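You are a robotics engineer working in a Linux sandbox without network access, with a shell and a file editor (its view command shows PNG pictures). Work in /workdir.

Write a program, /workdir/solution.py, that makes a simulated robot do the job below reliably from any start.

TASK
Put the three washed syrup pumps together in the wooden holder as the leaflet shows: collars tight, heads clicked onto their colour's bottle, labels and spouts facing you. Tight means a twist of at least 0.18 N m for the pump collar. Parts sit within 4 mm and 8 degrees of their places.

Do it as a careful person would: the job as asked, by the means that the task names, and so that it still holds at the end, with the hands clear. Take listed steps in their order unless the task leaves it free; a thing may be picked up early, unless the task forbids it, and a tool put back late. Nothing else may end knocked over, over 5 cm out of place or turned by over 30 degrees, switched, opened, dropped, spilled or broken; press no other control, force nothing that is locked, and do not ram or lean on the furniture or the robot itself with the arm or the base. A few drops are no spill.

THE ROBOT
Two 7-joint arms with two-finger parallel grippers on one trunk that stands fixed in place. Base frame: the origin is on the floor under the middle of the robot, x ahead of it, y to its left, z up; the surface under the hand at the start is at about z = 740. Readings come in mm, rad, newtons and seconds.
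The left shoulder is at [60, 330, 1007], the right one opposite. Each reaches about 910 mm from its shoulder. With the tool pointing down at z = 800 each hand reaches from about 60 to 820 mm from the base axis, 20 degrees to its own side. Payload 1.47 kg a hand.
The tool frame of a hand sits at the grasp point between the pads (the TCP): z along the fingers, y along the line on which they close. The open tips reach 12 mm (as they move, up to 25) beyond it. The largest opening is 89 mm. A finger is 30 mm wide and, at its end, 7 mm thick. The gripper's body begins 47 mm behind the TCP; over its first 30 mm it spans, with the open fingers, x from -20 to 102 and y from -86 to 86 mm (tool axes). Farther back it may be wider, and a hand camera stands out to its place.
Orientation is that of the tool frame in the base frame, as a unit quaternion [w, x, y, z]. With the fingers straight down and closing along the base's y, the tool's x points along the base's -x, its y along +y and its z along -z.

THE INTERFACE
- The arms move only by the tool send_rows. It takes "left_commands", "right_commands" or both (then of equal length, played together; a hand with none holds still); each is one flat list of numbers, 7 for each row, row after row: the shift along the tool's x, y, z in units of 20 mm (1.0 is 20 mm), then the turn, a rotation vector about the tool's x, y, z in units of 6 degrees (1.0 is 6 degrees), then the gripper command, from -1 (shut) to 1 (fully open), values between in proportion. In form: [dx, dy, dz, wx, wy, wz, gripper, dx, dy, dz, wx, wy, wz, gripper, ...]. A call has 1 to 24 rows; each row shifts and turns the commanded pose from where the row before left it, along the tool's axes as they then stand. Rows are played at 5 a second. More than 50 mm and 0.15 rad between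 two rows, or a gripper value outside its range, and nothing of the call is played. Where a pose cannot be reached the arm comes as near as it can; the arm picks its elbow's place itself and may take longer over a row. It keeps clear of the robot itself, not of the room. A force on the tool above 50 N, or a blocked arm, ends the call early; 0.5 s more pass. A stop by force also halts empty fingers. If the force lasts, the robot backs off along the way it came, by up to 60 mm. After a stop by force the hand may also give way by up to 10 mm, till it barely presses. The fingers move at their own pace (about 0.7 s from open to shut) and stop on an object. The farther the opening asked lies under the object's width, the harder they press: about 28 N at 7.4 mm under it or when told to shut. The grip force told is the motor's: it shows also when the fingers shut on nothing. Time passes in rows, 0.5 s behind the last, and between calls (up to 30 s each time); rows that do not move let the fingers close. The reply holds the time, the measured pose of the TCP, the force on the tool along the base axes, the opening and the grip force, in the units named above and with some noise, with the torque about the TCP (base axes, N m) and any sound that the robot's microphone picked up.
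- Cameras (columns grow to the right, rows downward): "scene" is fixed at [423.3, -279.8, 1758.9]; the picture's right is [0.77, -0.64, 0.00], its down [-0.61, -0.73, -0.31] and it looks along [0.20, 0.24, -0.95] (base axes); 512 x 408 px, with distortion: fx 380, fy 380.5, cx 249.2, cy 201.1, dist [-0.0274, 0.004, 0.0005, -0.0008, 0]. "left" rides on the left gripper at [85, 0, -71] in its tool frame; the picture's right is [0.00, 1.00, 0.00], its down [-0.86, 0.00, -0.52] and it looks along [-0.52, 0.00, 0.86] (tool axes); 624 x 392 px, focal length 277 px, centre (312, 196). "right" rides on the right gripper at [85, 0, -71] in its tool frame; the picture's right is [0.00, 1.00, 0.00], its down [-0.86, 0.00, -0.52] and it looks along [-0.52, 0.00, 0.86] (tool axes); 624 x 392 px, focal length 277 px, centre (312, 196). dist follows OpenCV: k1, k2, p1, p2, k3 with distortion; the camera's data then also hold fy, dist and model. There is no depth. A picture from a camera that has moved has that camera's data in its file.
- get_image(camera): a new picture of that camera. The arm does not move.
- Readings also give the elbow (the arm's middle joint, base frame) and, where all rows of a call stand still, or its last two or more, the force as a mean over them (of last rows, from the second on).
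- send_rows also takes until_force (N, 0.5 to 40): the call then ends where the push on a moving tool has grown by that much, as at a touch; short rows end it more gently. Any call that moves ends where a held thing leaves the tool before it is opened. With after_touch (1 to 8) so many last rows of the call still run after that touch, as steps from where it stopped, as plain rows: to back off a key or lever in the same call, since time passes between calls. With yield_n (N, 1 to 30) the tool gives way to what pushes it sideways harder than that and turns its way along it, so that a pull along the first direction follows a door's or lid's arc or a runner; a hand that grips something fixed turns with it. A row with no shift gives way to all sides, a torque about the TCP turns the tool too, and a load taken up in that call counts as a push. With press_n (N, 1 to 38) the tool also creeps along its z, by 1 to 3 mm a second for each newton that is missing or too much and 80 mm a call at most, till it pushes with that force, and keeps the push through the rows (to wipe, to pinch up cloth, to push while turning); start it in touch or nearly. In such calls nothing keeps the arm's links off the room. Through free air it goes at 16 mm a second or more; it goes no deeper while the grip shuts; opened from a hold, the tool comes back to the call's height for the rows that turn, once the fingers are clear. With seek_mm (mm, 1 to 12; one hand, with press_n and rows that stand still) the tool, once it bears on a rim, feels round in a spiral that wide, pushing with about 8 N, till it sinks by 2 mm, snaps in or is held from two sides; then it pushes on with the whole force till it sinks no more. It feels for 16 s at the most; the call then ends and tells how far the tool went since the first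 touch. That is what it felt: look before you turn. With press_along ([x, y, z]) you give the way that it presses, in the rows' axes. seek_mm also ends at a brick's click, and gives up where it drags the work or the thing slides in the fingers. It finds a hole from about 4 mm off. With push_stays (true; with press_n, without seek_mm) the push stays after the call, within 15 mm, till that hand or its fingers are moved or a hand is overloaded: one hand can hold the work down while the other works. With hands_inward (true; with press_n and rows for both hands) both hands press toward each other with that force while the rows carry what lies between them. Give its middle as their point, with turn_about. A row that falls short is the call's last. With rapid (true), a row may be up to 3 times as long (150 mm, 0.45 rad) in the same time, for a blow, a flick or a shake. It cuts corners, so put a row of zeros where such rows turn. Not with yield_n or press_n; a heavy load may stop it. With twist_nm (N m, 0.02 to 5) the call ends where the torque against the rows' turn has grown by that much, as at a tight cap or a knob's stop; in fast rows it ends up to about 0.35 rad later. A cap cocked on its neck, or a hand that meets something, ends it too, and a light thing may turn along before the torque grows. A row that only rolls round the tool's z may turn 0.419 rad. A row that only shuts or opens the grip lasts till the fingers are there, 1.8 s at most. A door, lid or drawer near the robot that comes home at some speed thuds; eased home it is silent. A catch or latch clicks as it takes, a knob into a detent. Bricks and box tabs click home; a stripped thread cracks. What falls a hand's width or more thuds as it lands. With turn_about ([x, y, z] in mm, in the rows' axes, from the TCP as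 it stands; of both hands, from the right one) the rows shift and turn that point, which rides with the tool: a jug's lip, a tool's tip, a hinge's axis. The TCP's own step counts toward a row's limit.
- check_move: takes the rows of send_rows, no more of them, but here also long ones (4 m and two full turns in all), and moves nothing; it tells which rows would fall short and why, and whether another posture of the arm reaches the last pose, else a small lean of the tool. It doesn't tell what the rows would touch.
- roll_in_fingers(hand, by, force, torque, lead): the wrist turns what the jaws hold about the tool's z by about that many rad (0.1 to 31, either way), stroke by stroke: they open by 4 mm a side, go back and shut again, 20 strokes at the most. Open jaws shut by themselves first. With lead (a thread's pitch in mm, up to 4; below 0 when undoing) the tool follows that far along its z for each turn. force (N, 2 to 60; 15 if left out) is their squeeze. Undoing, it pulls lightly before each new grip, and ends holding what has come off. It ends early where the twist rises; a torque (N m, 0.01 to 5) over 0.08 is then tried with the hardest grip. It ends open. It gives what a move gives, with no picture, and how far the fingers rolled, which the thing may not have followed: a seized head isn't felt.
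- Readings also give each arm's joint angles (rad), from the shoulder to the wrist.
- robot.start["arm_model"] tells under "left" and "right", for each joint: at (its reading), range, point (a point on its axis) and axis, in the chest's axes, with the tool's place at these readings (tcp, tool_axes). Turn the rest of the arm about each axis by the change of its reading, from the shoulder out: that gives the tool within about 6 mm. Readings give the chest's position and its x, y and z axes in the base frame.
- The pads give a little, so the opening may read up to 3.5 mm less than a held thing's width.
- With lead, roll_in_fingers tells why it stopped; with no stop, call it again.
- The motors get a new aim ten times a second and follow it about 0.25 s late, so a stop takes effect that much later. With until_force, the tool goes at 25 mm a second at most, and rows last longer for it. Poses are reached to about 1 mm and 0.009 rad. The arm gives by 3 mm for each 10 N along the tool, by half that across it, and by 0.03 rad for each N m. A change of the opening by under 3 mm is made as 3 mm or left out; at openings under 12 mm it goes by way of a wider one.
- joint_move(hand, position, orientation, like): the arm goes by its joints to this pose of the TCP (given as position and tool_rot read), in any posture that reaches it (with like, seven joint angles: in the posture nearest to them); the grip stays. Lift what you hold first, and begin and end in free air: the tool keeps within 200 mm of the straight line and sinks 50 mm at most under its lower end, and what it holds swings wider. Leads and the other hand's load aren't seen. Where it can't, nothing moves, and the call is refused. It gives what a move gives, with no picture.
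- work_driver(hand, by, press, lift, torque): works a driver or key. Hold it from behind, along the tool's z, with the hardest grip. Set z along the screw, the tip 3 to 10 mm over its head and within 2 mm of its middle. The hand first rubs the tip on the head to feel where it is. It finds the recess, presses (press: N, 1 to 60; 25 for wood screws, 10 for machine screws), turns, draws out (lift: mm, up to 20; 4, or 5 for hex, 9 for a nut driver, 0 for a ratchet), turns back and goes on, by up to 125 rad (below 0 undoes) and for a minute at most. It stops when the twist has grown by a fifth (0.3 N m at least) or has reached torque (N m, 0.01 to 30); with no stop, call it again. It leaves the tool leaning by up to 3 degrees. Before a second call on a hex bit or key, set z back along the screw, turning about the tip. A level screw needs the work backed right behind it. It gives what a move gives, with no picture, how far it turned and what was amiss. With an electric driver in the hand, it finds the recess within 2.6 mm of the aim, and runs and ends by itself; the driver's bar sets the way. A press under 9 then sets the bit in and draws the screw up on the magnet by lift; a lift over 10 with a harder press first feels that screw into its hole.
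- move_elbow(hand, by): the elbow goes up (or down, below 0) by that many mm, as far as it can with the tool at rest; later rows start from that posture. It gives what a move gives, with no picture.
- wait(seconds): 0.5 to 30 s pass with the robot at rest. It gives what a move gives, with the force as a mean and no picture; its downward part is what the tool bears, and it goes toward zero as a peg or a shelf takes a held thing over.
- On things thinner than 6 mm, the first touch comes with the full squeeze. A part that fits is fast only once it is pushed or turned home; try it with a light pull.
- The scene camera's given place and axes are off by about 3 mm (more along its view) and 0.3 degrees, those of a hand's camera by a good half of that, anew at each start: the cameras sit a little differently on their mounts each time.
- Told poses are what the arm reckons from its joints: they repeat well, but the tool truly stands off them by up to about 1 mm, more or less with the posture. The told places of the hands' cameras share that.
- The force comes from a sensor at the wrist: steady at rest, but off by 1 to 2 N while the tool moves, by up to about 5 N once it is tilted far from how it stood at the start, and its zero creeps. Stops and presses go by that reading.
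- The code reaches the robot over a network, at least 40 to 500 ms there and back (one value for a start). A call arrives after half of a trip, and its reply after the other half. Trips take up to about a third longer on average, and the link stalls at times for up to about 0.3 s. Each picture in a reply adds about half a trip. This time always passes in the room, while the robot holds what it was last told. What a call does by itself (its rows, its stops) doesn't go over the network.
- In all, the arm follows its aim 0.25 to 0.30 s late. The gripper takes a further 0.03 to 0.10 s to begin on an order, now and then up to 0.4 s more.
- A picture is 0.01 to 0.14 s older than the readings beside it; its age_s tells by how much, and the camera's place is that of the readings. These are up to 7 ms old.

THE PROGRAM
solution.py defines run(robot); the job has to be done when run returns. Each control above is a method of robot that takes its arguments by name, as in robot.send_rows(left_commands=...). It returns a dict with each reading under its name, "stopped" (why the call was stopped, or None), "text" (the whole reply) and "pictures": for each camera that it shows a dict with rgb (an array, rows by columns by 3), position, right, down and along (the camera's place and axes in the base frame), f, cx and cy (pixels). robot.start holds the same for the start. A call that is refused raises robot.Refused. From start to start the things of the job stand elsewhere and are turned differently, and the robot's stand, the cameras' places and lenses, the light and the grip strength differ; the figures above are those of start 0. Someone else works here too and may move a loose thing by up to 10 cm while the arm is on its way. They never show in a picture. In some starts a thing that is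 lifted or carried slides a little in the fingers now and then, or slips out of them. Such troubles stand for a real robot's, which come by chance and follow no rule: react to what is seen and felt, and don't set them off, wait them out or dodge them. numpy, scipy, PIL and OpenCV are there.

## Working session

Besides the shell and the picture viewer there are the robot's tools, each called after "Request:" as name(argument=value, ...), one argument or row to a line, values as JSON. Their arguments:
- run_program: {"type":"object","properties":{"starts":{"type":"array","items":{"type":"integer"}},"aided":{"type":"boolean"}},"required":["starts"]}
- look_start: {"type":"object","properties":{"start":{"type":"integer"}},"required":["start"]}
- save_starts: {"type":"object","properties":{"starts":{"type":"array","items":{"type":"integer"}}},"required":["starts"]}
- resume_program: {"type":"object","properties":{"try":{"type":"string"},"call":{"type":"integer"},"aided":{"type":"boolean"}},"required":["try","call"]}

Start 0 reads:
clock: 0.0
left_position: [440.9, 286.5, 996.7]
left_tool_rot: [0.001, 0.0, 1.0, 0.0]
left_wrist_force: [0.0, 0.0, 0.0]
left_torque: [0.0, 0.0, 0.0]
left_opening: 88.8
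left_gripper_force: 0.1
left_joint angles: [0.956, -0.431, -0.731, 2.26, -0.3, 1.223, -2.765]
left_elbow: [39.0, 420.9, 1290.0]
right_position: [454.4, -90.1, 1040.9]
right_tool_rot: [0.001, 0.0, 1.0, 0.0]
right_wrist_force: [0.0, 0.0, 0.0]
right_torque: [0.0, 0.0, 0.0]
right_opening: 88.8
right_gripper_force: 0.0
right_joint angles: [0.452, -0.063, 0.093, 1.899, 0.005, 1.304, -2.599]
right_elbow: [89.0, -311.2, 1303.0]
chest position: [-0.1, -0.1, 1006.8]
chest axes: [[1.0, 0.0004, 0.0], [-0.0004, 1.0, 0.0], [0.0, 0.0, 1.0]]
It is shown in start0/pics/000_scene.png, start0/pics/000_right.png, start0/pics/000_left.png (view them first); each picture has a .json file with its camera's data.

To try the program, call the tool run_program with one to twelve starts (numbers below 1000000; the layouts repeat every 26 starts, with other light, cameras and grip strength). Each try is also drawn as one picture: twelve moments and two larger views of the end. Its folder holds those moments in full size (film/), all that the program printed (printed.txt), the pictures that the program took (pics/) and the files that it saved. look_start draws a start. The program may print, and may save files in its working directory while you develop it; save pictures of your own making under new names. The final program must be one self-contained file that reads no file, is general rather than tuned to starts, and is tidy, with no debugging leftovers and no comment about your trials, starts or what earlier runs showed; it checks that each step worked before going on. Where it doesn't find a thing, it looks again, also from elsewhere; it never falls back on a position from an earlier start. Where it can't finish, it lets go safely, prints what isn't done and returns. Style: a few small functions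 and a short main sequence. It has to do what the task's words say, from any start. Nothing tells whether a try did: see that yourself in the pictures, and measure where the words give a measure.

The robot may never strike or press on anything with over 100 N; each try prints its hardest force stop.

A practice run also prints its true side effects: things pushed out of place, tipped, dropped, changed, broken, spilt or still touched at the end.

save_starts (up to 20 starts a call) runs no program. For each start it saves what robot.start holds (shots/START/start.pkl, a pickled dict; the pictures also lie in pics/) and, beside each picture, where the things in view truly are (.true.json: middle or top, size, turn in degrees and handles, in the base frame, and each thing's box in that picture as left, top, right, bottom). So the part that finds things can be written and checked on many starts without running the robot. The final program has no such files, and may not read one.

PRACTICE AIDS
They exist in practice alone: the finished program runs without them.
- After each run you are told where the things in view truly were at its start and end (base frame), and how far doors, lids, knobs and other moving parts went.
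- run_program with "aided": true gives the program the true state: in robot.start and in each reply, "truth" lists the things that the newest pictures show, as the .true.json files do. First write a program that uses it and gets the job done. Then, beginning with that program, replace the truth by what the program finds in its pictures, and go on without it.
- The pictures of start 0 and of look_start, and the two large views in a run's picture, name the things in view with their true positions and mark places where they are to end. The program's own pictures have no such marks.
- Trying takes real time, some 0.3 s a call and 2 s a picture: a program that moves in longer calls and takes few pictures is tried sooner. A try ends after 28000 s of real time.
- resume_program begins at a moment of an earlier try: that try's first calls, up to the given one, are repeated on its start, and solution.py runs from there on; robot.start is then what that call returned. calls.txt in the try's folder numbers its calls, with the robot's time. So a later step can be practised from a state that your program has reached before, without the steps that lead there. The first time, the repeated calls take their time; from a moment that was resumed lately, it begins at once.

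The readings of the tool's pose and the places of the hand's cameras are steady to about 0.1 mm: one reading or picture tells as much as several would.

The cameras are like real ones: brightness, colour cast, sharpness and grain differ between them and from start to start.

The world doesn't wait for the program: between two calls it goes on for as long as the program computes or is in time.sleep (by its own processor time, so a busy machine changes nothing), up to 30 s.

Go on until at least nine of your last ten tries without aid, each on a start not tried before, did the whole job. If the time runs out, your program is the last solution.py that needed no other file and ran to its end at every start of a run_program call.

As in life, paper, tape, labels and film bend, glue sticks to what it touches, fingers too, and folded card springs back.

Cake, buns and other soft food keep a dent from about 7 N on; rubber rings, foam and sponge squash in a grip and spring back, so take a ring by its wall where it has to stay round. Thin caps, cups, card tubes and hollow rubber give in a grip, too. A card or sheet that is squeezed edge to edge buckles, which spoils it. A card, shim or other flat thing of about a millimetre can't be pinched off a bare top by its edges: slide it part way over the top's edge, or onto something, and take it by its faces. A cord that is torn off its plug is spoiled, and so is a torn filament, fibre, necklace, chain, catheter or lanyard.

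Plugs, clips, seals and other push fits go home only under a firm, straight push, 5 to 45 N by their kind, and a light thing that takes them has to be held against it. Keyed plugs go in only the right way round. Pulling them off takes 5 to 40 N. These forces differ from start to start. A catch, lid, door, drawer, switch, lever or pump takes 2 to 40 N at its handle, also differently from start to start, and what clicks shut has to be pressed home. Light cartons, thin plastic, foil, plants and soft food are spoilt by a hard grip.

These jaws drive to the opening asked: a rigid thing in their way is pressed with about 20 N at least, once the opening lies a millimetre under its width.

```bash
cd /workdir; ls -laR . | head -50; cat start0/pics/*.json; nproc; python3 -V
```

```text
.:
total 16
drwxr-xr-x  4 agent agent 4096 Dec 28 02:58 .
drwxr-xr-x 22 root  root  4096 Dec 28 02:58 ..
drwxr-xr-x  2 agent agent 4096 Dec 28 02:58 pics
drwxr-xr-x  3 agent agent 4096 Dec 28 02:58 start0

./pics:
total 8
drwxr-xr-x 2 agent agent 4096 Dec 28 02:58 .
drwxr-xr-x 4 agent agent 4096 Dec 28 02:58 ..

./start0:
total 12
drwxr-xr-x 3 agent agent 4096 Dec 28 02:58 .
drwxr-xr-x 4 agent agent 4096 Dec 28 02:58 ..
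drwxr-xr-x 2 agent agent 4096 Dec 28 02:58 pics

./start0/pics:
total 984
drwxr-xr-x 2 agent agent   4096 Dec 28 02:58 .
drwxr-xr-x 3 agent agent   4096 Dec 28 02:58 ..
-rw-r--r-- 1 agent agent    192 Jan  1  1970 000_left.json
-rw-r--r-- 1 agent agent 278768 Jan  1  1970 000_left.png
-rw-r--r-- 1 agent agent    192 Jan  1  1970 000_right.json
-rw-r--r-- 1 agent agent 368625 Jan  1  1970 000_right.png
-rw-r--r-- 1 agent agent    273 Jan  1  1970 000_scene.json
-rw-r--r-- 1 agent agent 335114 Jan  1  1970 000_scene.png
{"position": [355.9, 287.1, 1067.0], "right": [-0.0, 1.0, -0.0007], "down": [0.8553, 0.0004, 0.5181], "along": [0.5181, -0.0005, -0.8553], "f": 277.4, "cx": 312.0, "cy": 196.0, "age_s": 0.042}{"position": [369.8, -90.2, 1111.5], "right": [-0.0, 1.0, -0.0002], "down": [0.8555, 0.0001, 0.5178], "along": [0.5178, -0.0001, -0.8555], "f": 277.4, "cx": 312.0, "cy": 196.0, "age_s": 0.014}{"position": [423.3, -279.8, 1758.9], "right": [0.7686, -0.6397, 0.0], "down": [-0.609, -0.7317, -0.3061], "along": [0.1958, 0.2353, -0.952], "f": 380.0, "cx": 249.2, "cy": 201.1, "fy": 380.5, "dist": [-0.0274, 0.004, 0.0005, -0.0008, 0], "model": "radial", "age_s": 0.058}2
Python 3.13.15
```

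View /workdir/start0/pics/000_scene.png

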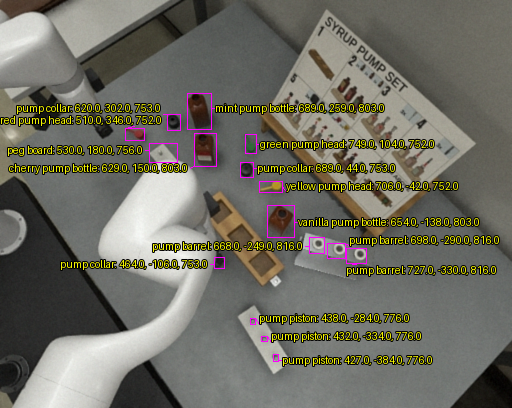

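View /workdir/start0/pics/000_right.png

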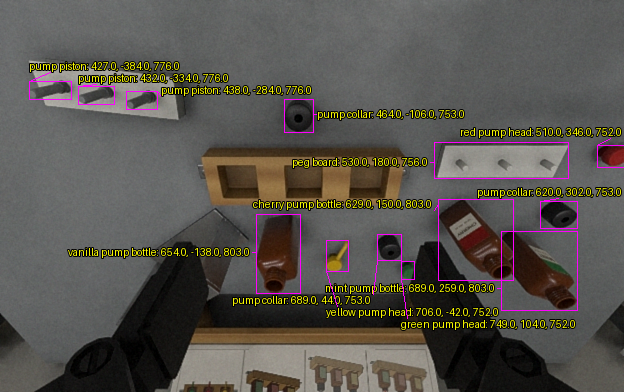

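View /workdir/start0/pics/000_left.png

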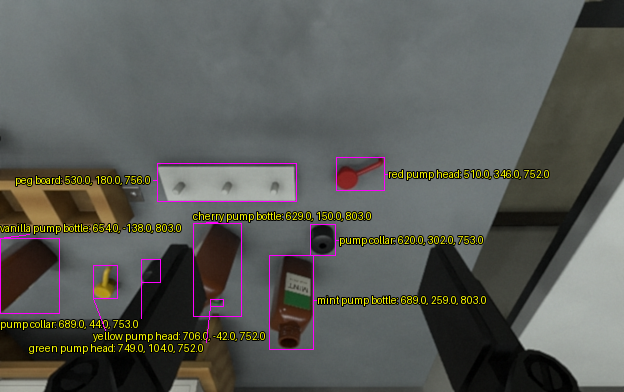

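Request:
save_starts(
  starts=[0,1,2,3,4,5,6,7,8,9,10,11,12],
)

```text
shots/0: start.pkl, pics/000_scene.true.json, pics/000_right.true.json, pics/000_left.true.json
shots/1: start.pkl, pics/000_scene.true.json, pics/000_right.true.json, pics/000_left.true.json
shots/2: start.pkl, pics/000_scene.true.json, pics/000_right.true.json, pics/000_left.true.json
shots/3: start.pkl, pics/000_scene.true.json, pics/000_right.true.json, pics/000_left.true.json
shots/4: start.pkl, pics/000_scene.true.json, pics/000_right.true.json, pics/000_left.true.json
shots/5: start.pkl, pics/000_scene.true.json, pics/000_right.true.json, pics/000_left.true.json
shots/6: start.pkl, pics/000_scene.true.json, pics/000_right.true.json, pics/000_left.true.json
shots/7: start.pkl, pics/000_scene.true.json, pics/000_right.true.json, pics/000_left.true.json
shots/8: start.pkl, pics/000_scene.true.json, pics/000_right.true.json, pics/000_left.true.json
shots/9: start.pkl, pics/000_scene.true.json, pics/000_right.true.json, pics/000_left.true.json
shots/10: start.pkl, pics/000_scene.true.json, pics/000_right.true.json, pics/000_left.true.json
shots/11: start.pkl, pics/000_scene.true.json, pics/000_right.true.json, pics/000_left.true.json
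shots/12: start.pkl, pics/000_scene.true.json, pics/000_right.true.json, pics/000_left.true.json
```

Request:
look_start(
  start=1,
)

```text
clock: 0.0
left_position: [407.3, 220.7, 1026.2]
left_tool_rot: [0.002, 0.0, 1.0, 0.001]
left_wrist_force: [0.0, 0.0, 0.0]
left_torque: [0.0, 0.0, 0.0]
left_opening: 88.8
left_gripper_force: 0.0
left_joint angles: [0.653, -0.408, -0.291, 2.253, -0.122, 1.283, -2.723]
left_elbow: [13.1, 385.1, 1296.1]
right_position: [438.1, -148.9, 1029.3]
right_tool_rot: [0.0, -0.001, 1.0, 0.0]
right_wrist_force: [0.0, 0.0, 0.0]
right_torque: [0.0, 0.0, 0.0]
right_opening: 88.8
right_gripper_force: 0.0
right_joint angles: [1.454, -0.335, -0.88, 2.066, -0.265, 1.304, -2.468]
right_elbow: [93.2, -399.1, 1295.0]
chest position: [0.1, 0.0, 1007.1]
chest axes: [[1.0, 0.0004, 0.0], [-0.0004, 1.0, 0.0], [0.0, 0.0, 1.0]]
pictures: runs/002_start1/pics/000_scene.png, runs/002_start1/pics/000_right.png, runs/002_start1/pics/000_left.png
```

```bash
cd /workdir; ls -R shots/0; for c in scene right left; do python3 -c "
import json;d=json.load(open('shots/0/pics/000_$c.true.json'));
print(type(d))
for x in (d if isinstance(d,list) else d.items()): print(x)
"; done; python3 -c "
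import pickle;d=pickle.load(open('shots/0/start.pkl','rb'))
for k,v in d.items():
    if k!='pictures': print(k,v)
print({k:list(v) for k,v in d['pictures'].items()})
"
```

```text
shots/0:
pics
start.pkl

shots/0/pics:
000_left.json
000_left.png
000_left.true.json
000_right.json
000_right.png
000_right.true.json
000_scene.json
000_scene.png
000_scene.true.json
<class 'dict'>
('time_s', 0.0)
('things', [{'name': 'vanilla pump bottle', 'centre': [654.0, -138.0, 803.0], 'size': [50.0, 50.0, 126.0], 'yaw': 105.0, 'tilt': 0, 'foot_top_z': [740.0, 866.0], 'box': [267, 205, 294, 237]}, {'name': 'pump barrel', 'centre': [668.0, -249.0, 816.0], 'size': [27.0, 27.0, 125.0], 'yaw': -54.0, 'tilt': 0, 'foot_top_z': [754.0, 879.0], 'box': [309, 237, 324, 253]}, {'name': 'pump piston', 'centre': [438.0, -284.0, 776.0], 'size': [13.0, 13.0, 64.0], 'yaw': -96.0, 'tilt': 0, 'foot_top_z': [744.0, 808.0], 'box': [250, 318, 255, 324]}, {'name': 'cherry pump bottle', 'centre': [629.0, 150.0, 803.0], 'size': [50.0, 50.0, 126.0], 'yaw': -42.0, 'tilt': 0, 'foot_top_z': [740.0, 866.0], 'box': [194, 133, 216, 166]}, {'name': 'pump barrel', 'centre': [698.0, -290.0, 816.0], 'size': [27.0, 27.0, 125.0], 'yaw': -54.0, 'tilt': 0, 'foot_top_z': [754.0, 879.0], 'box': [327, 243, 345, 258]}, {'name': 'pump piston', 'centre': [432.0, -334.0, 776.0], 'size': [13.0, 13.0, 64.0], 'yaw': -96.0, 'tilt': 0, 'foot_top_z': [744.0, 808.0], 'box': [261, 336, 267, 341]}, {'name': 'mint pump bottle', 'centre': [689.0, 259.0, 803.0], 'size': [50.0, 50.0, 126.0], 'yaw': -112.0, 'tilt': 0, 'foot_top_z': [740.0, 866.0], 'box': [187, 93, 211, 129]}, {'name': 'pump barrel', 'centre': [727.0, -330.0, 816.0], 'size': [27.0, 27.0, 125.0], 'yaw': -54.0, 'tilt': 0, 'foot_top_z': [754.0, 879.0], 'box': [346, 248, 366, 263]}, {'name':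 'pump piston', 'centre': [427.0, -384.0, 776.0], 'size': [13.0, 13.0, 64.0], 'yaw': -96.0, 'tilt': 0, 'foot_top_z': [744.0, 808.0], 'box': [273, 354, 278, 361]}, {'name': 'pump collar', 'centre': [689.0, 44.0, 753.0], 'size': [36.0, 36.0, 27.0], 'yaw': 91.0, 'tilt': 0, 'foot_top_z': [740.0, 767.0], 'box': [240, 162, 253, 177]}, {'name': 'yellow pump head', 'centre': [706.0, -42.0, 752.0], 'size': [28.0, 64.0, 24.0], 'yaw': -115.0, 'tilt': 0, 'foot_top_z': [740.0, 764.0], 'box': [259, 181, 282, 192]}, {'name': 'pump collar', 'centre': [464.0, -106.0, 753.0], 'size': [36.0, 36.0, 27.0], 'yaw': 165.0, 'tilt': 0, 'foot_top_z': [740.0, 767.0], 'box': [214, 257, 224, 268]}, {'name': 'red pump head', 'centre': [510.0, 346.0, 752.0], 'size': [28.0, 64.0, 24.0], 'yaw': -153.0, 'tilt': 0, 'foot_top_z': [740.0, 764.0], 'box': [125, 128, 144, 140]}, {'name': 'pump collar', 'centre': [620.0, 302.0, 753.0], 'size': [36.0, 36.0, 27.0], 'yaw': -83.0, 'tilt': 0, 'foot_top_z': [740.0, 767.0], 'box': [167, 114, 180, 130]}, {'name': 'green pump head', 'centre': [749.0, 104.0, 752.0], 'size': [28.0, 64.0, 24.0], 'yaw': 159.0, 'tilt': 0, 'foot_top_z': [740.0, 764.0], 'box': [245, 134, 256, 153]}, {'name': 'peg board', 'centre': [530.0, 180.0, 756.0], 'size': [170.0, 50.0, 32.0], 'yaw': -90.0, 'tilt': 0, 'foot_top_z': [740.0, 772.0], 'box': [149, 143, 177, 162]}])
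<class 'dict'>
('time_s', 0.0)
('things', [{'name': 'vanilla pump bottle', 'centre': [654.0, -138.0, 803.0], 'size': [50.0, 50.0, 126.0], 'yaw': 105.0, 'tilt': 0, 'foot_top_z': [740.0, 866.0], 'box': [256, 214, 300, 293]}, {'name': 'pump barrel', 'centre': [668.0, -249.0, 816.0], 'size': [27.0, 27.0, 125.0], 'yaw': -54.0, 'tilt': 0, 'foot_top_z': [754.0, 879.0]}, {'name': 'pump piston', 'centre': [438.0, -284.0, 776.0], 'size': [13.0, 13.0, 64.0], 'yaw': -96.0, 'tilt': 0, 'foot_top_z': [744.0, 808.0], 'box': [126, 91, 157, 109]}, {'name': 'cherry pump bottle', 'centre': [629.0, 150.0, 803.0], 'size': [50.0, 50.0, 126.0], 'yaw': -42.0, 'tilt': 0, 'foot_top_z': [740.0, 866.0], 'box': [438, 199, 513, 280]}, {'name': 'pump barrel', 'centre': [698.0, -290.0, 816.0], 'size': [27.0, 27.0, 125.0], 'yaw': -54.0, 'tilt': 0, 'foot_top_z': [754.0, 879.0]}, {'name': 'pump piston', 'centre': [432.0, -334.0, 776.0], 'size': [13.0, 13.0, 64.0], 'yaw': -96.0, 'tilt': 0, 'foot_top_z': [744.0, 808.0], 'box': [78, 86, 114, 104]}, {'name': 'mint pump bottle', 'centre': [689.0, 259.0, 803.0], 'size': [50.0, 50.0, 126.0], 'yaw': -112.0, 'tilt': 0, 'foot_top_z': [740.0, 866.0], 'box': [501, 231, 577, 310]}, {'name': 'pump barrel', 'centre': [727.0, -330.0, 816.0], 'size': [27.0, 27.0, 125.0], 'yaw': -54.0, 'tilt': 0, 'foot_top_z': [754.0, 879.0]}, {'name': 'pump piston', 'centre': [427.0, -384.0, 776.0], 'size': [13.0, 13.0, 64.0], 'yaw': -96.0, 'tilt': 0, 'foot_top_z': [744.0, 808.0], 'box': [29, 81, 71, 99]}, {'name': 'pump collar', 'centre': [689.0, 44.0, 753.0], 'size': [36.0, 36.0, 27.0], 'yaw': 91.0, 'tilt': 0, 'foot_top_z': [740.0, 767.0], 'box': [377, 234, 401, 260]}, {'name': 'yellow pump head', 'centre': [706.0, -42.0, 752.0], 'size': [28.0, 64.0, 24.0], 'yaw': -115.0, 'tilt': 0, 'foot_top_z':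 [740.0, 764.0], 'box': [326, 240, 348, 271]}, {'name': 'pump collar', 'centre': [464.0, -106.0, 753.0], 'size': [36.0, 36.0, 27.0], 'yaw': 165.0, 'tilt': 0, 'foot_top_z': [740.0, 767.0], 'box': [284, 99, 313, 132]}, {'name': 'red pump head', 'centre': [510.0, 346.0, 752.0], 'size': [28.0, 64.0, 24.0], 'yaw': -153.0, 'tilt': 0, 'foot_top_z': [740.0, 764.0], 'box': [597, 145, 624, 167]}, {'name': 'pump collar', 'centre': [620.0, 302.0, 753.0], 'size': [36.0, 36.0, 27.0], 'yaw': -83.0, 'tilt': 0, 'foot_top_z': [740.0, 767.0], 'box': [540, 201, 577, 228]}, {'name': 'green pump head', 'centre': [749.0, 104.0, 752.0], 'size': [28.0, 64.0, 24.0], 'yaw': 159.0, 'tilt': 0, 'foot_top_z': [740.0, 764.0], 'box': [401, 261, 414, 279]}, {'name': 'peg board', 'centre': [530.0, 180.0, 756.0], 'size': [170.0, 50.0, 32.0], 'yaw': -90.0, 'tilt': 0, 'foot_top_z': [740.0, 772.0], 'box': [434, 142, 568, 178]}])
<class 'dict'>
('time_s', 0.0)
('things', [{'name': 'vanilla pump bottle', 'centre': [654.0, -138.0, 803.0], 'size': [50.0, 50.0, 126.0], 'yaw': 105.0, 'tilt': 0, 'foot_top_z': [740.0, 866.0], 'box': [0, 238, 59, 313]}, {'name': 'pump barrel', 'centre': [668.0, -249.0, 816.0], 'size': [27.0, 27.0, 125.0], 'yaw': -54.0, 'tilt': 0, 'foot_top_z': [754.0, 879.0]}, {'name': 'pump piston', 'centre': [438.0, -284.0, 776.0], 'size': [13.0, 13.0, 64.0], 'yaw': -96.0, 'tilt': 0, 'foot_top_z': [744.0, 808.0]}, {'name': 'cherry pump bottle', 'centre': [629.0, 150.0, 803.0], 'size': [50.0, 50.0, 126.0], 'yaw': -42.0, 'tilt': 0, 'foot_top_z': [740.0, 866.0], 'box': [193, 223, 241, 316]}, {'name': 'pump barrel', 'centre': [698.0, -290.0, 816.0], 'size': [27.0, 27.0, 125.0], 'yaw': -54.0, 'tilt': 0, 'foot_top_z': [754.0, 879.0]}, {'name': 'pump piston', 'centre': [432.0, -334.0, 776.0], 'size': [13.0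, 13.0, 64.0], 'yaw': -96.0, 'tilt': 0, 'foot_top_z': [744.0, 808.0]}, {'name': 'mint pump bottle', 'centre': [689.0, 259.0, 803.0], 'size': [50.0, 50.0, 126.0], 'yaw': -112.0, 'tilt': 0, 'foot_top_z': [740.0, 866.0], 'box': [269, 255, 313, 349]}, {'name': 'pump barrel', 'centre': [727.0, -330.0, 816.0], 'size': [27.0, 27.0, 125.0], 'yaw': -54.0, 'tilt': 0, 'foot_top_z': [754.0, 879.0]}, {'name': 'pump piston', 'centre': [427.0, -384.0, 776.0], 'size': [13.0, 13.0, 64.0], 'yaw': -96.0, 'tilt': 0, 'foot_top_z': [744.0, 808.0]}, {'name': 'pump collar', 'centre': [689.0, 44.0, 753.0], 'size': [36.0, 36.0, 27.0], 'yaw': 91.0, 'tilt': 0, 'foot_top_z': [740.0, 767.0], 'box': [141, 259, 160, 282]}, {'name': 'yellow pump head', 'centre': [706.0, -42.0, 752.0], 'size': [28.0, 64.0, 24.0], 'yaw': -115.0, 'tilt': 0, 'foot_top_z': [740.0, 764.0], 'box': [93, 265, 117, 298]}, {'name': 'pump collar', 'centre': [464.0, -106.0, 753.0], 'size': [36.0, 36.0, 27.0], 'yaw': 165.0, 'tilt': 0, 'foot_top_z': [740.0, 767.0]}, {'name': 'red pump head', 'centre': [510.0, 346.0, 752.0], 'size': [28.0, 64.0, 24.0], 'yaw': -153.0, 'tilt': 0, 'foot_top_z': [740.0, 764.0], 'box': [336, 157, 384, 190]}, {'name': 'pump collar', 'centre': [620.0, 302.0, 753.0], 'size': [36.0, 36.0, 27.0], 'yaw': -83.0, 'tilt': 0, 'foot_top_z': [740.0, 767.0], 'box': [310, 224, 335, 255]}, {'name': 'green pump head', 'centre': [749.0, 104.0, 752.0], 'size': [28.0, 64.0, 24.0], 'yaw': 159.0, 'tilt': 0, 'foot_top_z': [740.0, 764.0], 'box': [210, 299, 223, 306]}, {'name': 'peg board', 'centre': [530.0, 180.0, 756.0], 'size': [170.0, 50.0, 32.0], 'yaw': -90.0, 'tilt': 0, 'foot_top_z': [740.0, 772.0], 'box': [157, 163, 296, 201]}])
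stopped None
text clock: 0.0
left_position: [440.9, 286.5, 996.7]
left_tool_rot: [0.001, 0.0, 1.0, 0.0]
left_wrist_force: [0.0, 0.0, 0.0]
left_torque: [0.0, 0.0, 0.0]
left_opening: 88.8
left_gripper_force: 0.1
left_joint angles: [0.956, -0.431, -0.731, 2.26, -0.3, 1.223, -2.765]
left_elbow: [39.0, 420.9, 1290.0]
right_position: [454.4, -90.1, 1040.9]
right_tool_rot: [0.001, 0.0, 1.0, 0.0]
right_wrist_force: [0.0, 0.0, 0.0]
right_torque: [0.0, 0.0, 0.0]
right_opening: 88.8
right_gripper_force: 0.0
right_joint angles: [0.452, -0.063, 0.093, 1.899, 0.005, 1.304, -2.599]
right_elbow: [89.0, -311.2, 1303.0]
chest position: [-0.1, -0.1, 1006.8]
chest axes: [[1.0, 0.0004, 0.0], [-0.0004, 1.0, 0.0], [0.0, 0.0, 1.0]]
clock 0.0
left_position [440.9, 286.5, 996.7]
left_tool_rot [0.001, 0.0, 1.0, 0.0]
left_wrist_force [0.0, 0.0, 0.0]
left_torque [0.0, 0.0, 0.0]
left_opening 88.8
left_gripper_force 0.1
left_joint angles [0.956, -0.431, -0.731, 2.26, -0.3, 1.223, -2.765]
left_elbow [39.0, 420.9, 1290.0]
right_position [454.4, -90.1, 1040.9]
right_tool_rot [0.001, 0.0, 1.0, 0.0]
right_wrist_force [0.0, 0.0, 0.0]
right_torque [0.0, 0.0, 0.0]
right_opening 88.8
right_gripper_force 0.0
right_joint angles [0.452, -0.063, 0.093, 1.899, 0.005, 1.304, -2.599]
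right_elbow [89.0, -311.2, 1303.0]
chest position [-0.1, -0.1, 1006.8]
chest axes [[1.0, 0.0004, 0.0], [-0.0004, 1.0, 0.0], [0.0, 0.0, 1.0]]
arm_model {'left': {'at': [0.95661, -0.43022, -0.73112, 2.26038, -0.30037, 1.22417, -2.76495], 'range': [[-3.05433, 3.05433], [-2.02458, 2.05949], [-3.05433, 3.05433], [-0.05236, 3.15905], [-3.05433, 3.05433], [-1.65806, 3.10669], [-3.05433, 3.05433]], 'point': [[60.0, 330.0, 0.0], [60.0, 330.0, 0.0], [-10.4, 429.9, 266.3], [38.7, 421.1, 282.6], [370.0, 314.4, 236.3], [370.0, 314.4, 236.3], [440.8, 286.4, 139.4]], 'axis': [[0.0, 0.0, -1.0], [0.8173, 0.5762, 0.0], [0.2404, -0.3409, -0.9089], [0.2587, 0.9249, -0.2785], [-0.8747, 0.3466, 0.3386], [0.3683, 0.9297, -0.0002], [-0.001, 0.0006, 1.0]], 'slides': [False, False, False, False, False, False, False], 'tcp': [441.0, 286.3, -10.4], 'tool_axes': [[-1.0, 0.0006, -0.001], [0.0006, 1.0, -0.0006], [0.001, -0.0006, -1.0]]}, 'right': {'at': [0.45169, -0.06213, 0.09198, 1.89805, 0.00541, 1.30428, -2.59897], 'range': [[-3.05433, 3.05433], [-2.02458, 2.05949], [-3.05433, 3.05433], [-0.05236, 3.15905], [-3.05433, 3.05433], [-1.65806, 3.10669], [-3.05433, 3.05433]], 'point': [[60.0, -330.0, 0.0], [60.0, -330.0, 0.0], [43.6, -337.9, 292.4], [88.5, -310.8, 295.7], [388.8, -129.5, 280.6], [388.8, -129.5, 280.6], [454.0, -90.3, 183.7]], 'axis': [[0.0, 0.0, 1.0], [-0.4364, 0.8997, 0.0], [-0.0558, -0.0271, 0.9981], [-0.517, 0.8559, -0.0057], [0.8268, 0.4977, -0.2623], [-0.5158, 0.8567, -0.0005], [0.0012, 0.0001, -1.0]], 'slides': [False, False, False, False, False, False, False], 'tcp': [454.2, -90.3, 33.9], 'tool_axes': [[-1.0, 0.0006, -0.0012], [0.0006, 1.0, 0.0001], [0.0012, 0.0001, -1.0]]}}
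{'scene': ['position', 'right', 'down', 'along', 'f', 'cx', 'cy', 'fy', 'dist', 'model', 'age_s', 'rgb'], 'right': ['position', 'right', 'down', 'along', 'f', 'cx', 'cy', 'age_s', 'rgb'], 'left': ['position', 'right', 'down', 'along', 'f', 'cx', 'cy', 'age_s', 'rgb']}
```

View /workdir/runs/002_start1/pics/000_scene.png

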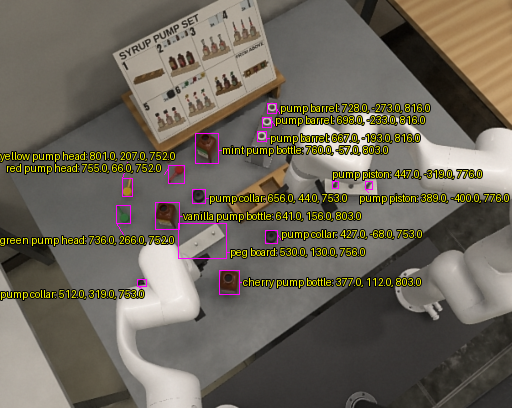

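Request:
save_starts(
  starts=[13,14,15,16,17,18,19,20,21,22,23,24,25],
)

```text
shots/13: start.pkl, pics/000_scene.true.json, pics/000_right.true.json, pics/000_left.true.json
shots/14: start.pkl, pics/000_scene.true.json, pics/000_right.true.json, pics/000_left.true.json
shots/15: start.pkl, pics/000_scene.true.json, pics/000_right.true.json, pics/000_left.true.json
shots/16: start.pkl, pics/000_scene.true.json, pics/000_right.true.json, pics/000_left.true.json
shots/17: start.pkl, pics/000_scene.true.json, pics/000_right.true.json, pics/000_left.true.json
shots/18: start.pkl, pics/000_scene.true.json, pics/000_right.true.json, pics/000_left.true.json
shots/19: start.pkl, pics/000_scene.true.json, pics/000_right.true.json, pics/000_left.true.json
shots/20: start.pkl, pics/000_scene.true.json, pics/000_right.true.json, pics/000_left.true.json
shots/21: start.pkl, pics/000_scene.true.json, pics/000_right.true.json, pics/000_left.true.json
shots/22: start.pkl, pics/000_scene.true.json, pics/000_right.true.json, pics/000_left.true.json
shots/23: start.pkl, pics/000_scene.true.json, pics/000_right.true.json, pics/000_left.true.json
shots/24: start.pkl, pics/000_scene.true.json, pics/000_right.true.json, pics/000_left.true.json
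shots/25: start.pkl, pics/000_scene.true.json, pics/000_right.true.json, pics/000_left.true.json
```

```bash
cd /workdir; mkdir -p v; cat > montage.py <<'E'
import sys
from PIL import Image
def montage(files,out,cols,scale=1.0):
    ims=[Image.open(f).convert('RGB') if isinstance(f,str) else f for f in files]
    ims=[i.resize((int(i.width*scale),int(i.height*scale)),Image.LANCZOS) for i in ims]
    w=max(i.width for i in ims);h=max(i.height for i in ims)
    M=Image.new('RGB',(w*cols,h*((len(ims)+cols-1)//cols)))
    for k,i in enumerate(ims): M.paste(i,((k%cols)*w,(k//cols)*h))
    M.save(out)
if __name__=='__main__':
    montage(sys.argv[4:],sys.argv[1],int(sys.argv[2]),float(sys.argv[3]))
E
python3 montage.py v/a.png 3 1 shots/{0,1,2,3,4,5,6,7,8}/pics/000_scene.png
```

```text
(no output)
```

View /workdir/v/a.png

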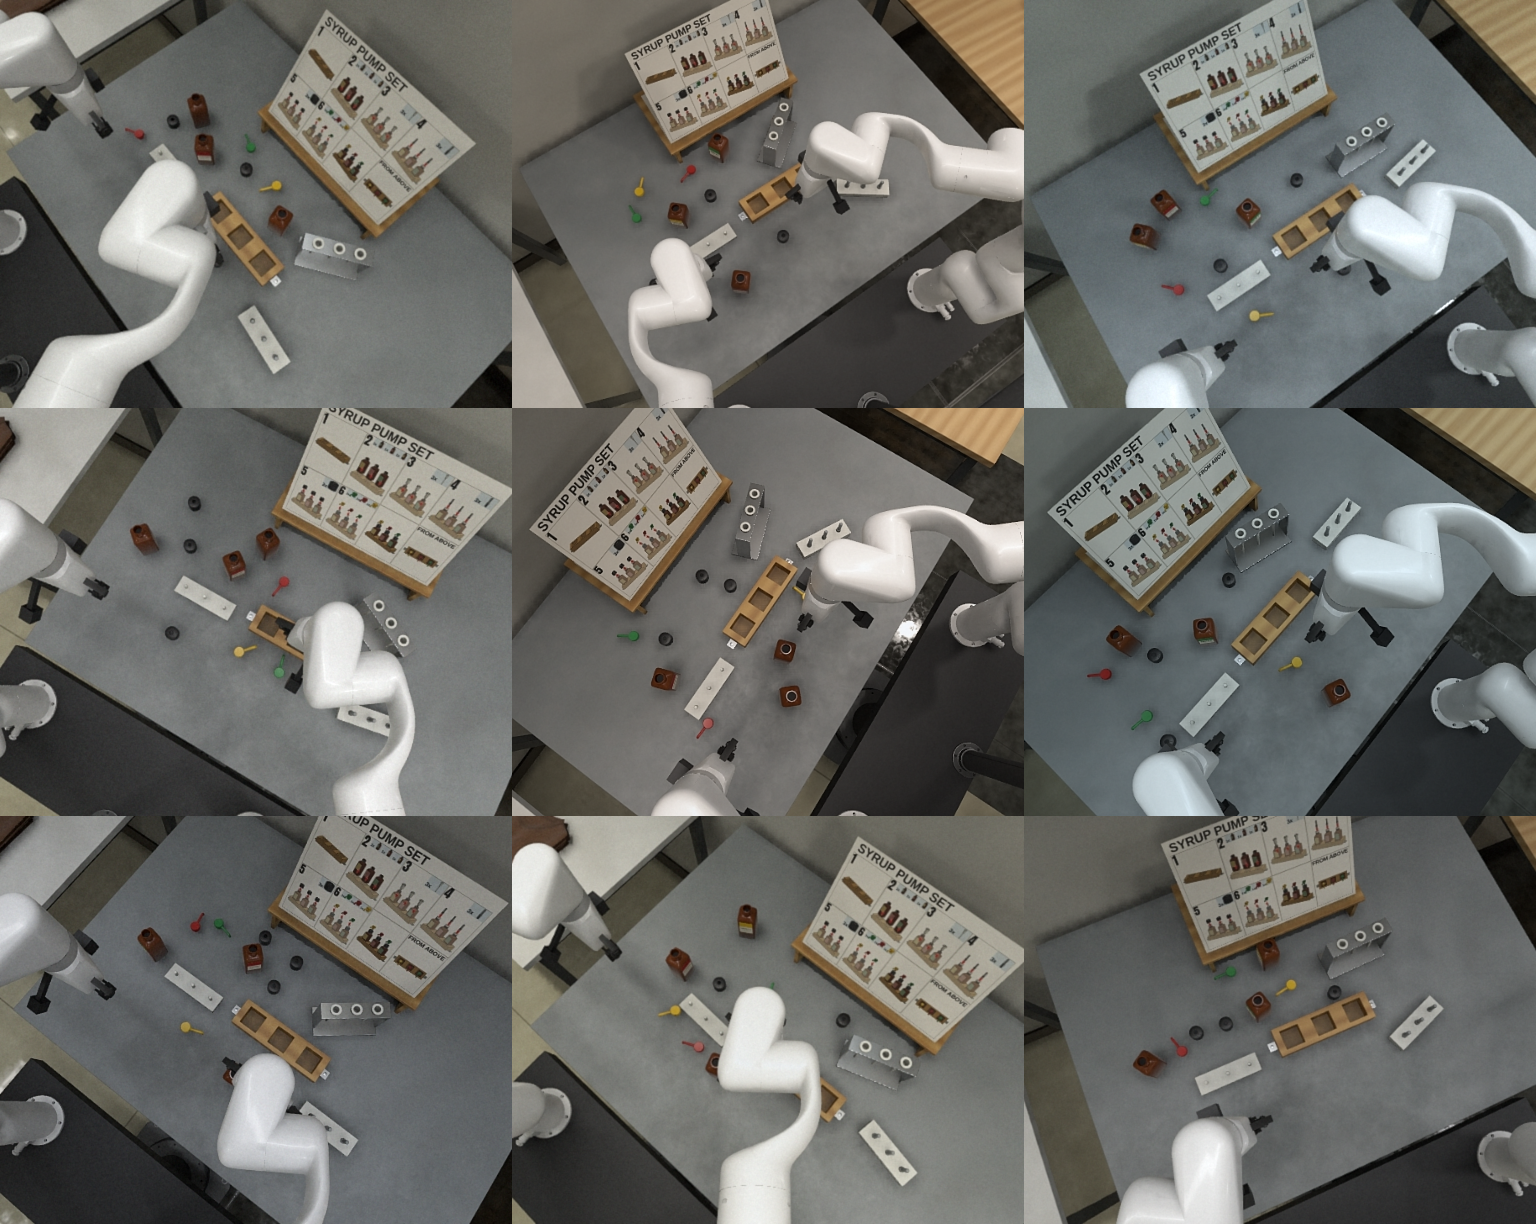

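```bash
cd /workdir; cat > tab.py <<'E'
import json,pickle
for s in range(26):
    T={}
    d=json.load(open(f'shots/{s}/pics/000_scene.true.json'))
    st=pickle.load(open(f'shots/{s}/start.pkl','rb'))
    print(s,'L',st['left_position'],'R',st['right_position'],'cam',[round(v) for v in st['pictures']['scene']['position']], [k for k in d if k not in('time_s','things')])
    print('   ',' | '.join(f"{t['name'].replace('pump ','')} {t['centre'][0]:.0f},{t['centre'][1]:.0f},{t['foot_top_z'][0]:.0f} {t['yaw']:.0f}" for t in sorted(d['things'],key=lambda t:t['name'].split()[-1])))
E
python3 tab.py
```

```text
0 L [440.9, 286.5, 996.7] R [454.4, -90.1, 1040.9] cam [423, -280, 1759] []
    barrel 668,-249,754 -54 | barrel 698,-290,754 -54 | barrel 727,-330,754 -54 | peg board 530,180,740 -90 | vanilla bottle 654,-138,740 105 | cherry bottle 629,150,740 -42 | mint bottle 689,259,740 -112 | collar 689,44,740 91 | collar 464,-106,740 165 | collar 620,302,740 -83 | yellow head 706,-42,740 -115 | red head 510,346,740 -153 | green head 749,104,740 159 | piston 438,-284,744 -96 | piston 432,-334,744 -96 | piston 427,-384,744 -96
1 L [407.3, 220.7, 1026.2] R [438.1, -148.9, 1029.3] cam [183, 187, 2118] []
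    barrel 667,-193,754 -53 | barrel 698,-233,754 -53 | barrel 728,-273,754 -53 | peg board 530,130,740 -90 | vanilla bottle 641,156,740 -133 | cherry bottle 377,112,740 -131 | mint bottle 760,-57,740 -153 | collar 427,-68,740 52 | collar 656,44,740 -20 | collar 512,319,740 65 | yellow head 801,207,740 50 | red head 755,66,740 -162 | green head 736,266,740 89 | piston 447,-319,744 -126 | piston 418,-360,744 -126 | piston 389,-400,744 -126
2 L [412.8, 209.8, 1061.4] R [441.1, -141.5, 1016.2] cam [408, 46, 1833] []
    barrel 661,-363,754 -91 | barrel 661,-413,754 -91 | barrel 660,-463,754 -91 | peg board 530,80,740 -90 | vanilla bottle 768,217,740 -137 | cherry bottle 813,128,740 -82 | mint bottle 669,-44,740 -77 | collar 410,-176,740 -153 | collar 600,94,740 12 | collar 685,-214,740 78 | yellow head 432,72,740 -28 | red head 620,231,740 133 | green head 782,17,740 15 | piston 535,-466,744 -81 | piston 543,-516,744 -81 | piston 551,-565,744 -81
3 L [398.3, 235.9, 1089.1] R [521.2, -210.1, 992.5] cam [385, -136, 1836] []
    barrel 705,-320,754 -118 | barrel 682,-364,754 -118 | barrel 658,-408,754 -118 | vanilla bottle 734,2,740 152 | cherry bottle 638,48,740 -37 | mint bottle 581,297,740 -129 | collar 402,106,740 -60 | collar 751,248,740 87 | collar 635,192,740 162 | yellow head 461,-87,740 48 | red head 657,-83,740 -100 | green head 471,-189,740 103 | piston 455,-403,744 -79 | piston 464,-453,744 -79 | piston 473,-502,744 -79 | drying stand 682,-364,740 -118
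4 L [447.1, 340.9, 1070.6] R [458.8, -61.4, 1004.9] cam [449, 173, 1824] []
    barrel 729,-170,754 -70 | barrel 746,-217,754 -70 | barrel 764,-264,754 -70 | peg board 580,230,740 -90 | vanilla bottle 464,40,740 108 | cherry bottle 683,274,740 -70 | mint bottle 390,129,740 -48 | collar 698,-39,740 18 | collar 782,-17,740 8 | collar 760,189,740 -145 | yellow head 515,-134,740 84 | red head 530,324,740 177 | green head 853,242,740 122 | piston 575,-267,744 -117 | piston 552,-312,744 -117 | piston 529,-356,744 -117
5 L [427.4, 178.4, 1012.5] R [415.6, -204.0, 1078.4] cam [354, 49, 1896] []
    barrel 739,-279,754 -105 | barrel 726,-328,754 -105 | barrel 713,-376,754 -105 | peg board 530,80,740 -90 | vanilla bottle 309,-141,740 -23 | cherry bottle 792,107,740 4 | mint bottle 653,-45,740 -131 | collar 720,83,740 99 | collar 717,-195,740 -74 | collar 545,213,740 39 | yellow head 440,-126,740 154 | red head 793,212,740 136 | green head 629,221,740 171 | piston 600,-472,744 -89 | piston 601,-522,744 -89 | piston 602,-572,744 -89
6 L [425.6, 323.9, 1034.3] R [456.4, -81.6, 1004.6] cam [419, -79, 1794] []
    barrel 719,-117,754 -53 | barrel 750,-157,754 -53 | barrel 780,-197,754 -53 | vanilla bottle 454,-14,740 93 | cherry bottle 730,139,740 -44 | mint bottle 601,381,740 -101 | collar 814,156,740 140 | collar 711,51,740 175 | collar 805,42,740 -25 | yellow head 483,158,740 18 | red head 740,339,740 101 | green head 765,270,740 -12 | piston holder 486,-275,740 -91 | piston 487,-225,744 -91 | piston 486,-275,744 -91 | piston 486,-325,744 -91
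7 L [458.9, 413.2, 1002.6] R [506.2, -16.3, 990.5] cam [377, -136, 1813] []
    barrel 692,-184,754 -72 | barrel 708,-231,754 -72 | barrel 723,-279,754 -72 | peg board 513,186,740 -93 | vanilla bottle 794,278,740 -60 | cherry bottle 576,333,740 8 | mint bottle 436,62,740 -162 | collar 612,226,740 -166 | collar 753,-100,740 168 | collar 617,-70,740 73 | yellow head 461,274,740 -125 | red head 436,163,740 -157 | green head 685,103,740 113 | piston 562,-342,744 -102 | piston 551,-391,744 -102 | piston 541,-440,744 -102
8 L [387.8, 252.6, 1097.7] R [394.9, -549.9, 1097.0] cam [402, 158, 1889] []
    barrel 699,-157,754 -88 | barrel 700,-207,754 -88 | barrel 702,-257,754 -88 | peg board 530,230,740 -90 | vanilla bottle 775,11,740 180 | cherry bottle 625,401,740 34 | mint bottle 653,91,740 -166 | collar 618,-116,740 110 | collar 654,186,740 139 | collar 663,267,740 -177 | yellow head 679,2,740 -169 | red head 648,325,740 107 | green head 782,137,740 179 | piston 437,-234,744 -69 | piston 455,-281,744 -69 | piston 473,-327,744 -69
9 L [487.6, 219.3, 1003.8] R [420.2, -195.5, 1026.0] cam [418, -307, 1774] []
    barrel 694,-271,754 -69 | barrel 712,-317,754 -69 | barrel 730,-364,754 -69 | peg board 458,103,740 -113 | vanilla bottle 676,-169,740 16 | cherry bottle 700,-57,740 30 | mint bottle 658,223,740 107 | collar 850,185,740 102 | collar 622,-47,740 63 | collar 451,272,740 -111 | yellow head 475,-149,740 -54 | red head 416,21,739 85 | green head 444,-53,740 123 | piston 472,-351,744 -81 | piston 479,-401,744 -81 | piston 487,-450,744 -81
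10 L [382.1, 83.8, 1060.8] R [410.6, -212.4, 1062.6] cam [438, -110, 1814] []
    barrel 782,-316,754 -108 | barrel 766,-364,754 -108 | barrel 750,-411,754 -108 | peg board 580,80,740 -90 | vanilla bottle 453,-66,740 89 | cherry bottle 812,-164,740 126 | mint bottle 509,-163,740 172 | collar 763,183,740 -110 | collar 769,-46,740 -36 | collar 442,207,740 125 | yellow head 670,-43,740 80 | red head 536,-67,740 17 | green head 709,-147,740 11 | piston 505,-435,744 -57 | piston 532,-477,744 -57 | piston 560,-519,744 -57
11 L [387.3, 54.8, 1098.4] R [366.0, -282.9, 1089.0] cam [482, -167, 1765] []
    barrel 726,-312,754 -83 | barrel 732,-361,754 -83 | barrel 738,-411,754 -83 | peg board 485,-3,740 -69 | vanilla bottle 729,-222,740 98 | cherry bottle 664,-66,740 122 | mint bottle 815,-141,740 133 | collar 721,38,740 -106 | collar 690,128,740 107 | collar 831,54,740 -16 | yellow head 476,-180,740 2 | red head 523,-55,752 21 | green head 719,-158,740 81 | piston 581,-466,744 -118 | piston 558,-510,744 -118 | piston 534,-554,744 -118
12 L [437.6, 150.1, 1033.9] R [577.0, -314.2, 1002.4] cam [378, 136, 1743] []
    barrel 682,-304,754 -79 | barrel 692,-353,754 -79 | barrel 702,-402,754 -79 | vanilla bottle 741,-100,740 69 | cherry bottle 654,-212,740 -53 | mint bottle 614,21,740 20 | collar 735,-11,740 98 | collar 733,60,740 -48 | collar 611,100,740 -119 | yellow head 448,-47,740 -57 | red head 685,247,740 -87 | green head 778,197,740 -91 | piston 476,-384,744 -57 | piston 503,-426,744 -57 | piston 530,-468,744 -57 | drying stand 692,-353,740 -79
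13 L [377.7, 103.4, 1064.2] R [418.9, -196.5, 1018.4] cam [434, -79, 1836] []
    barrel 707,-301,754 -77 | barrel 719,-350,754 -77 | barrel 730,-399,754 -77 | peg board 530,80,740 -90 | vanilla bottle 512,232,740 -55 | cherry bottle 705,-51,740 54 | mint bottle 388,-145,740 -161 | collar 629,-194,740 156 | collar 620,-25,740 -58 | collar 422,107,740 -77 | yellow head 685,116,740 167 | red head 632,229,740 42 | green head 805,145,740 138 | piston 552,-442,744 -63 | piston 575,-487,744 -63 | piston 597,-531,744 -63
14 L [412.6, 209.4, 1056.8] R [444.3, -130.2, 1001.8] cam [92, -177, 2094] []
    barrel 687,-228,754 -93 | barrel 684,-278,754 -93 | barrel 681,-328,754 -93 | peg board 434,217,740 -114 | vanilla bottle 619,-40,740 -12 | cherry bottle 728,320,740 -136 | mint bottle 416,-136,740 45 | collar 709,-46,740 -153 | collar 545,192,740 -127 | collar 733,18,740 -19 | yellow head 464,-52,740 104 | red head 439,173,752 49 | green head 797,214,740 165 | piston 479,-306,744 -119 | piston 455,-349,744 -119 | piston 430,-393,744 -119
15 L [461.6, 268.1, 1023.0] R [431.8, -165.9, 1041.8] cam [232, -482, 2106] []
    barrel 720,-328,754 -120 | barrel 695,-371,754 -120 | barrel 670,-414,754 -120 | peg board 519,85,740 -97 | vanilla bottle 794,59,740 -81 | cherry bottle 564,270,740 -157 | mint bottle 684,125,740 43 | collar 469,-252,740 79 | collar 657,-111,740 -170 | collar 446,-112,740 -53 | yellow head 731,-164,740 161 | red head 809,165,740 51 | green head 559,103,740 -108 | piston 516,-456,744 -106 | piston 502,-504,744 -106 | piston 488,-552,744 -106
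16 L [372.5, 120.2, 1069.9] R [333.8, -622.3, 1091.9] cam [391, -122, 1910] []
    barrel 737,-304,754 -103 | barrel 726,-353,754 -103 | barrel 715,-402,754 -103 | peg board 530,80,740 -90 | vanilla bottle 748,-126,740 59 | cherry bottle 631,-59,740 -166 | mint bottle 410,-176,740 -165 | collar 742,266,740 120 | collar 446,216,740 -3 | collar 410,61,740 7 | yellow head 643,-147,740 133 | red head 658,48,740 -134 | green head 754,38,740 80 | piston 624,-392,744 -96 | piston 619,-441,744 -96 | piston 614,-491,744 -96
17 L [444.5, 130.0, 1023.4] R [568.3, -315.2, 1005.7] cam [363, -861, 1909] []
    barrel 754,-330,754 -91 | barrel 753,-380,754 -91 | barrel 751,-430,754 -91 | vanilla bottle 882,92,740 170 | cherry bottle 769,175,740 72 | mint bottle 751,-219,740 -137 | collar 663,-346,740 -19 | collar 757,-57,740 97 | collar 731,292,740 -112 | yellow head 582,46,739 73 | red head 566,138,740 -6 | green head 480,-29,740 172 | piston 548,-432,744 -117 | piston 526,-477,744 -117 | piston 503,-522,744 -117 | drying stand 753,-380,740 -91
18 L [416.5, 202.8, 1070.2] R [436.3, -154.0, 1012.5] cam [333, -379, 1766] []
    barrel 652,-305,754 -79 | barrel 661,-354,754 -79 | barrel 670,-403,754 -79 | peg board 530,80,740 -90 | vanilla bottle 637,272,740 123 | cherry bottle 727,17,740 -104 | mint bottle 857,86,740 -74 | collar 686,-176,740 -10 | collar 652,-65,740 131 | collar 348,-135,740 151 | yellow head 559,207,740 -1 | red head 479,159,740 -13 | green head 475,-87,740 -61 | piston 552,-459,744 -107 | piston 538,-507,744 -107 | piston 524,-555,744 -107
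19 L [406.6, 220.5, 1083.5] R [365.8, -140.2, 1078.1] cam [404, 90, 1873] []
    barrel 670,-306,754 -79 | barrel 679,-355,754 -79 | barrel 689,-404,754 -79 | peg board 557,76,740 -91 | vanilla bottle 711,218,740 150 | cherry bottle 618,-63,740 -97 | mint bottle 338,-65,740 -110 | collar 846,188,740 110 | collar 697,-221,740 53 | collar 709,50,740 80 | yellow head 467,-176,740 94 | red head 690,-61,740 177 | green head 588,29,752 80 | piston 416,-444,744 -62 | piston 440,-488,744 -62 | piston 464,-532,744 -62
20 L [458.4, 438.8, 1097.6] R [502.3, -76.1, 1076.5] cam [372, 229, 1810] []
    barrel 679,-139,754 -92 | barrel 677,-189,754 -92 | barrel 676,-239,754 -92 | vanilla bottle 331,121,740 81 | cherry bottle 691,96,740 89 | mint bottle 451,173,740 -70 | collar 769,268,740 -111 | collar 451,65,740 171 | collar 622,142,740 -127 | yellow head 720,-28,740 93 | red head 549,409,740 -165 | green head 781,198,740 95 | piston 405,-284,744 -60 | piston 429,-327,744 -60 | piston 454,-371,744 -60 | drying stand 677,-189,740 -92
21 L [429.7, 172.0, 1009.5] R [321.1, -633.7, 997.8] cam [401, -526, 1809] []
    barrel 686,-370,754 -103 | barrel 674,-418,754 -103 | barrel 663,-467,754 -103 | vanilla bottle 623,180,740 -43 | cherry bottle 748,-36,740 107 | mint bottle 753,-156,740 3 | collar 663,-148,740 74 | collar 708,77,740 -76 | collar 834,171,740 19 | yellow head 465,161,740 -134 | red head 600,-34,752 55 | green head 456,-54,740 27 | piston holder 474,-573,740 -68 | piston 455,-527,744 -68 | piston 474,-573,744 -68 | piston 493,-619,744 -68
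22 L [376.7, 106.2, 1090.1] R [586.5, -276.4, 988.2] cam [213, -192, 1731] []
    barrel 645,-364,754 -66 | barrel 665,-410,754 -66 | barrel 685,-455,754 -66 | vanilla bottle 734,52,740 10 | cherry bottle 800,183,740 -81 | mint bottle 711,-63,740 15 | collar 650,-133,740 -103 | collar 701,162,740 103 | collar 549,2,740 1 | yellow head 661,-247,740 37 | red head 459,-172,740 -142 | green head 475,25,752 -114 | piston 431,-397,744 -62 | piston 455,-442,744 -62 | piston 478,-486,744 -62 | drying stand 665,-410,740 -66
23 L [418.1, 196.9, 1060.8] R [375.7, -576.8, 1067.5] cam [260, -298, 1813] []
    barrel 711,-245,754 -74 | barrel 725,-293,754 -74 | barrel 738,-341,754 -74 | peg board 580,80,740 -90 | vanilla bottle 764,136,740 39 | cherry bottle 664,151,740 -63 | mint bottle 758,264,740 10 | collar 664,-19,740 167 | collar 369,-117,740 74 | collar 740,-148,740 123 | yellow head 826,-109,740 -169 | red head 741,38,740 -153 | green head 533,-151,740 16 | piston 559,-462,744 -79 | piston 569,-511,744 -79 | piston 578,-560,744 -79
24 L [450.8, 286.1, 993.3] R [488.7, -100.4, 1038.3] cam [439, 83, 1774] []
    barrel 704,-117,754 -100 | barrel 695,-166,754 -100 | barrel 686,-215,754 -100 | peg board 530,230,740 -90 | vanilla bottle 683,227,740 66 | cherry bottle 662,70,740 -152 | mint bottle 753,-11,740 -106 | collar 603,229,740 17 | collar 426,19,740 -164 | collar 832,245,740 -105 | yellow head 473,97,740 -83 | red head 674,362,740 -71 | green head 444,-58,740 -143 | piston 412,-251,744 -57 | piston 439,-292,744 -57 | piston 467,-334,744 -57
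25 L [434.9, 158.2, 1024.8] R [427.6, -176.6, 1024.6] cam [353, -276, 1794] []
    barrel 664,-388,754 -65 | barrel 684,-433,754 -65 | barrel 705,-479,754 -65 | peg board 530,-20,740 -90 | vanilla bottle 883,0,740 90 | cherry bottle 701,-182,740 30 | mint bottle 389,-9,740 25 | collar 680,146,740 -42 | collar 604,-103,740 121 | collar 683,-293,740 -33 | yellow head 421,67,740 -83 | red head 522,112,740 -96 | green head 633,-27,740 60 | piston 448,-443,744 -86 | piston 452,-493,744 -86 | piston 455,-543,744 -86
```

```bash
cd /workdir; cat > lib0.py <<'E'
import numpy as np
from scipy.spatial.transform import Rotation as Rot
DOWN=np.diag([-1.,1.,-1.])
def rot(axis,deg): return Rot.from_rotvec(np.radians(deg)*np.array({'x':[1,0,0],'y':[0,1,0],'z':[0,0,1]}[axis],float)).as_matrix()
def q2R(q): return Rot.from_quat([q[1],q[2],q[3],q[0]]).as_matrix()
def R2q(R):
    x,y,z,w=Rot.from_matrix(R).as_quat(); return [float(w),float(x),float(y),float(z)]
class Arm:
    def __init__(s,robot,side):
        s.r=robot;s.side=side;s.last=robot.start;s.grip=1.0
        s.p=np.array(robot.start[side+'_position'],float);s.R=q2R(robot.start[side+'_tool_rot'])
    def rows(s,p,R,grip=None,step=40,ang=0.14):
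        g=s.grip if grip is None else grip
        rv=Rot.from_matrix(s.R.T@R).as_rotvec()
        n=max(1,int(np.ceil(max(np.linalg.norm(p-s.p)/step,np.linalg.norm(rv)/ang))))
        out=[];Rk=s.R.copy()
        for k in range(n):
            d=Rk.T@(p-s.p)/n
            out.append([*(d/20),*(rv/n/np.radians(6)),g])
            Rk=Rk@Rot.from_rotvec(rv/n).as_matrix()
        return out
    def go(s,p,R=None,grip=None,step=40,ang=0.14,**kw):
        p=np.array(p,float);R=s.R if R is None else R
        rows=s.rows(p,R,grip,step,ang)
        if grip is not None: s.grip=grip
        for i in range(0,len(rows),24):
            s.last=s.r.send_rows(**{s.side+'_commands':[float(v) for r in rows[i:i+24] for v in r]},**kw)
            if s.last['stopped']: break
        s.p=np.array(s.last[s.side+'_position'],float);s.R=q2R(s.last[s.side+'_tool_rot'])
        return s.last
E
cat > solution.py <<'E'
import sys,os
sys.path.insert(0,'/workdir')
from lib0 import *
def run(robot):
    print(os.getcwd(), [a for a in dir(robot) if not a.startswith('_')])
    a=Arm(robot,'right')
    R=rot('y',-35)@DOWN
    for p in ([650,-90,1050],[780,-150,1020],[780,-50,1020],[780,50,1020],[780,-150,940],[780,-50,940],[780,50,940]):
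        r=a.go(p,R)
        print(r['text']); print(list(r['pictures']))
        r=robot.get_image(camera='right')
    print(r['text'])
E
```

```text
(no output)
```

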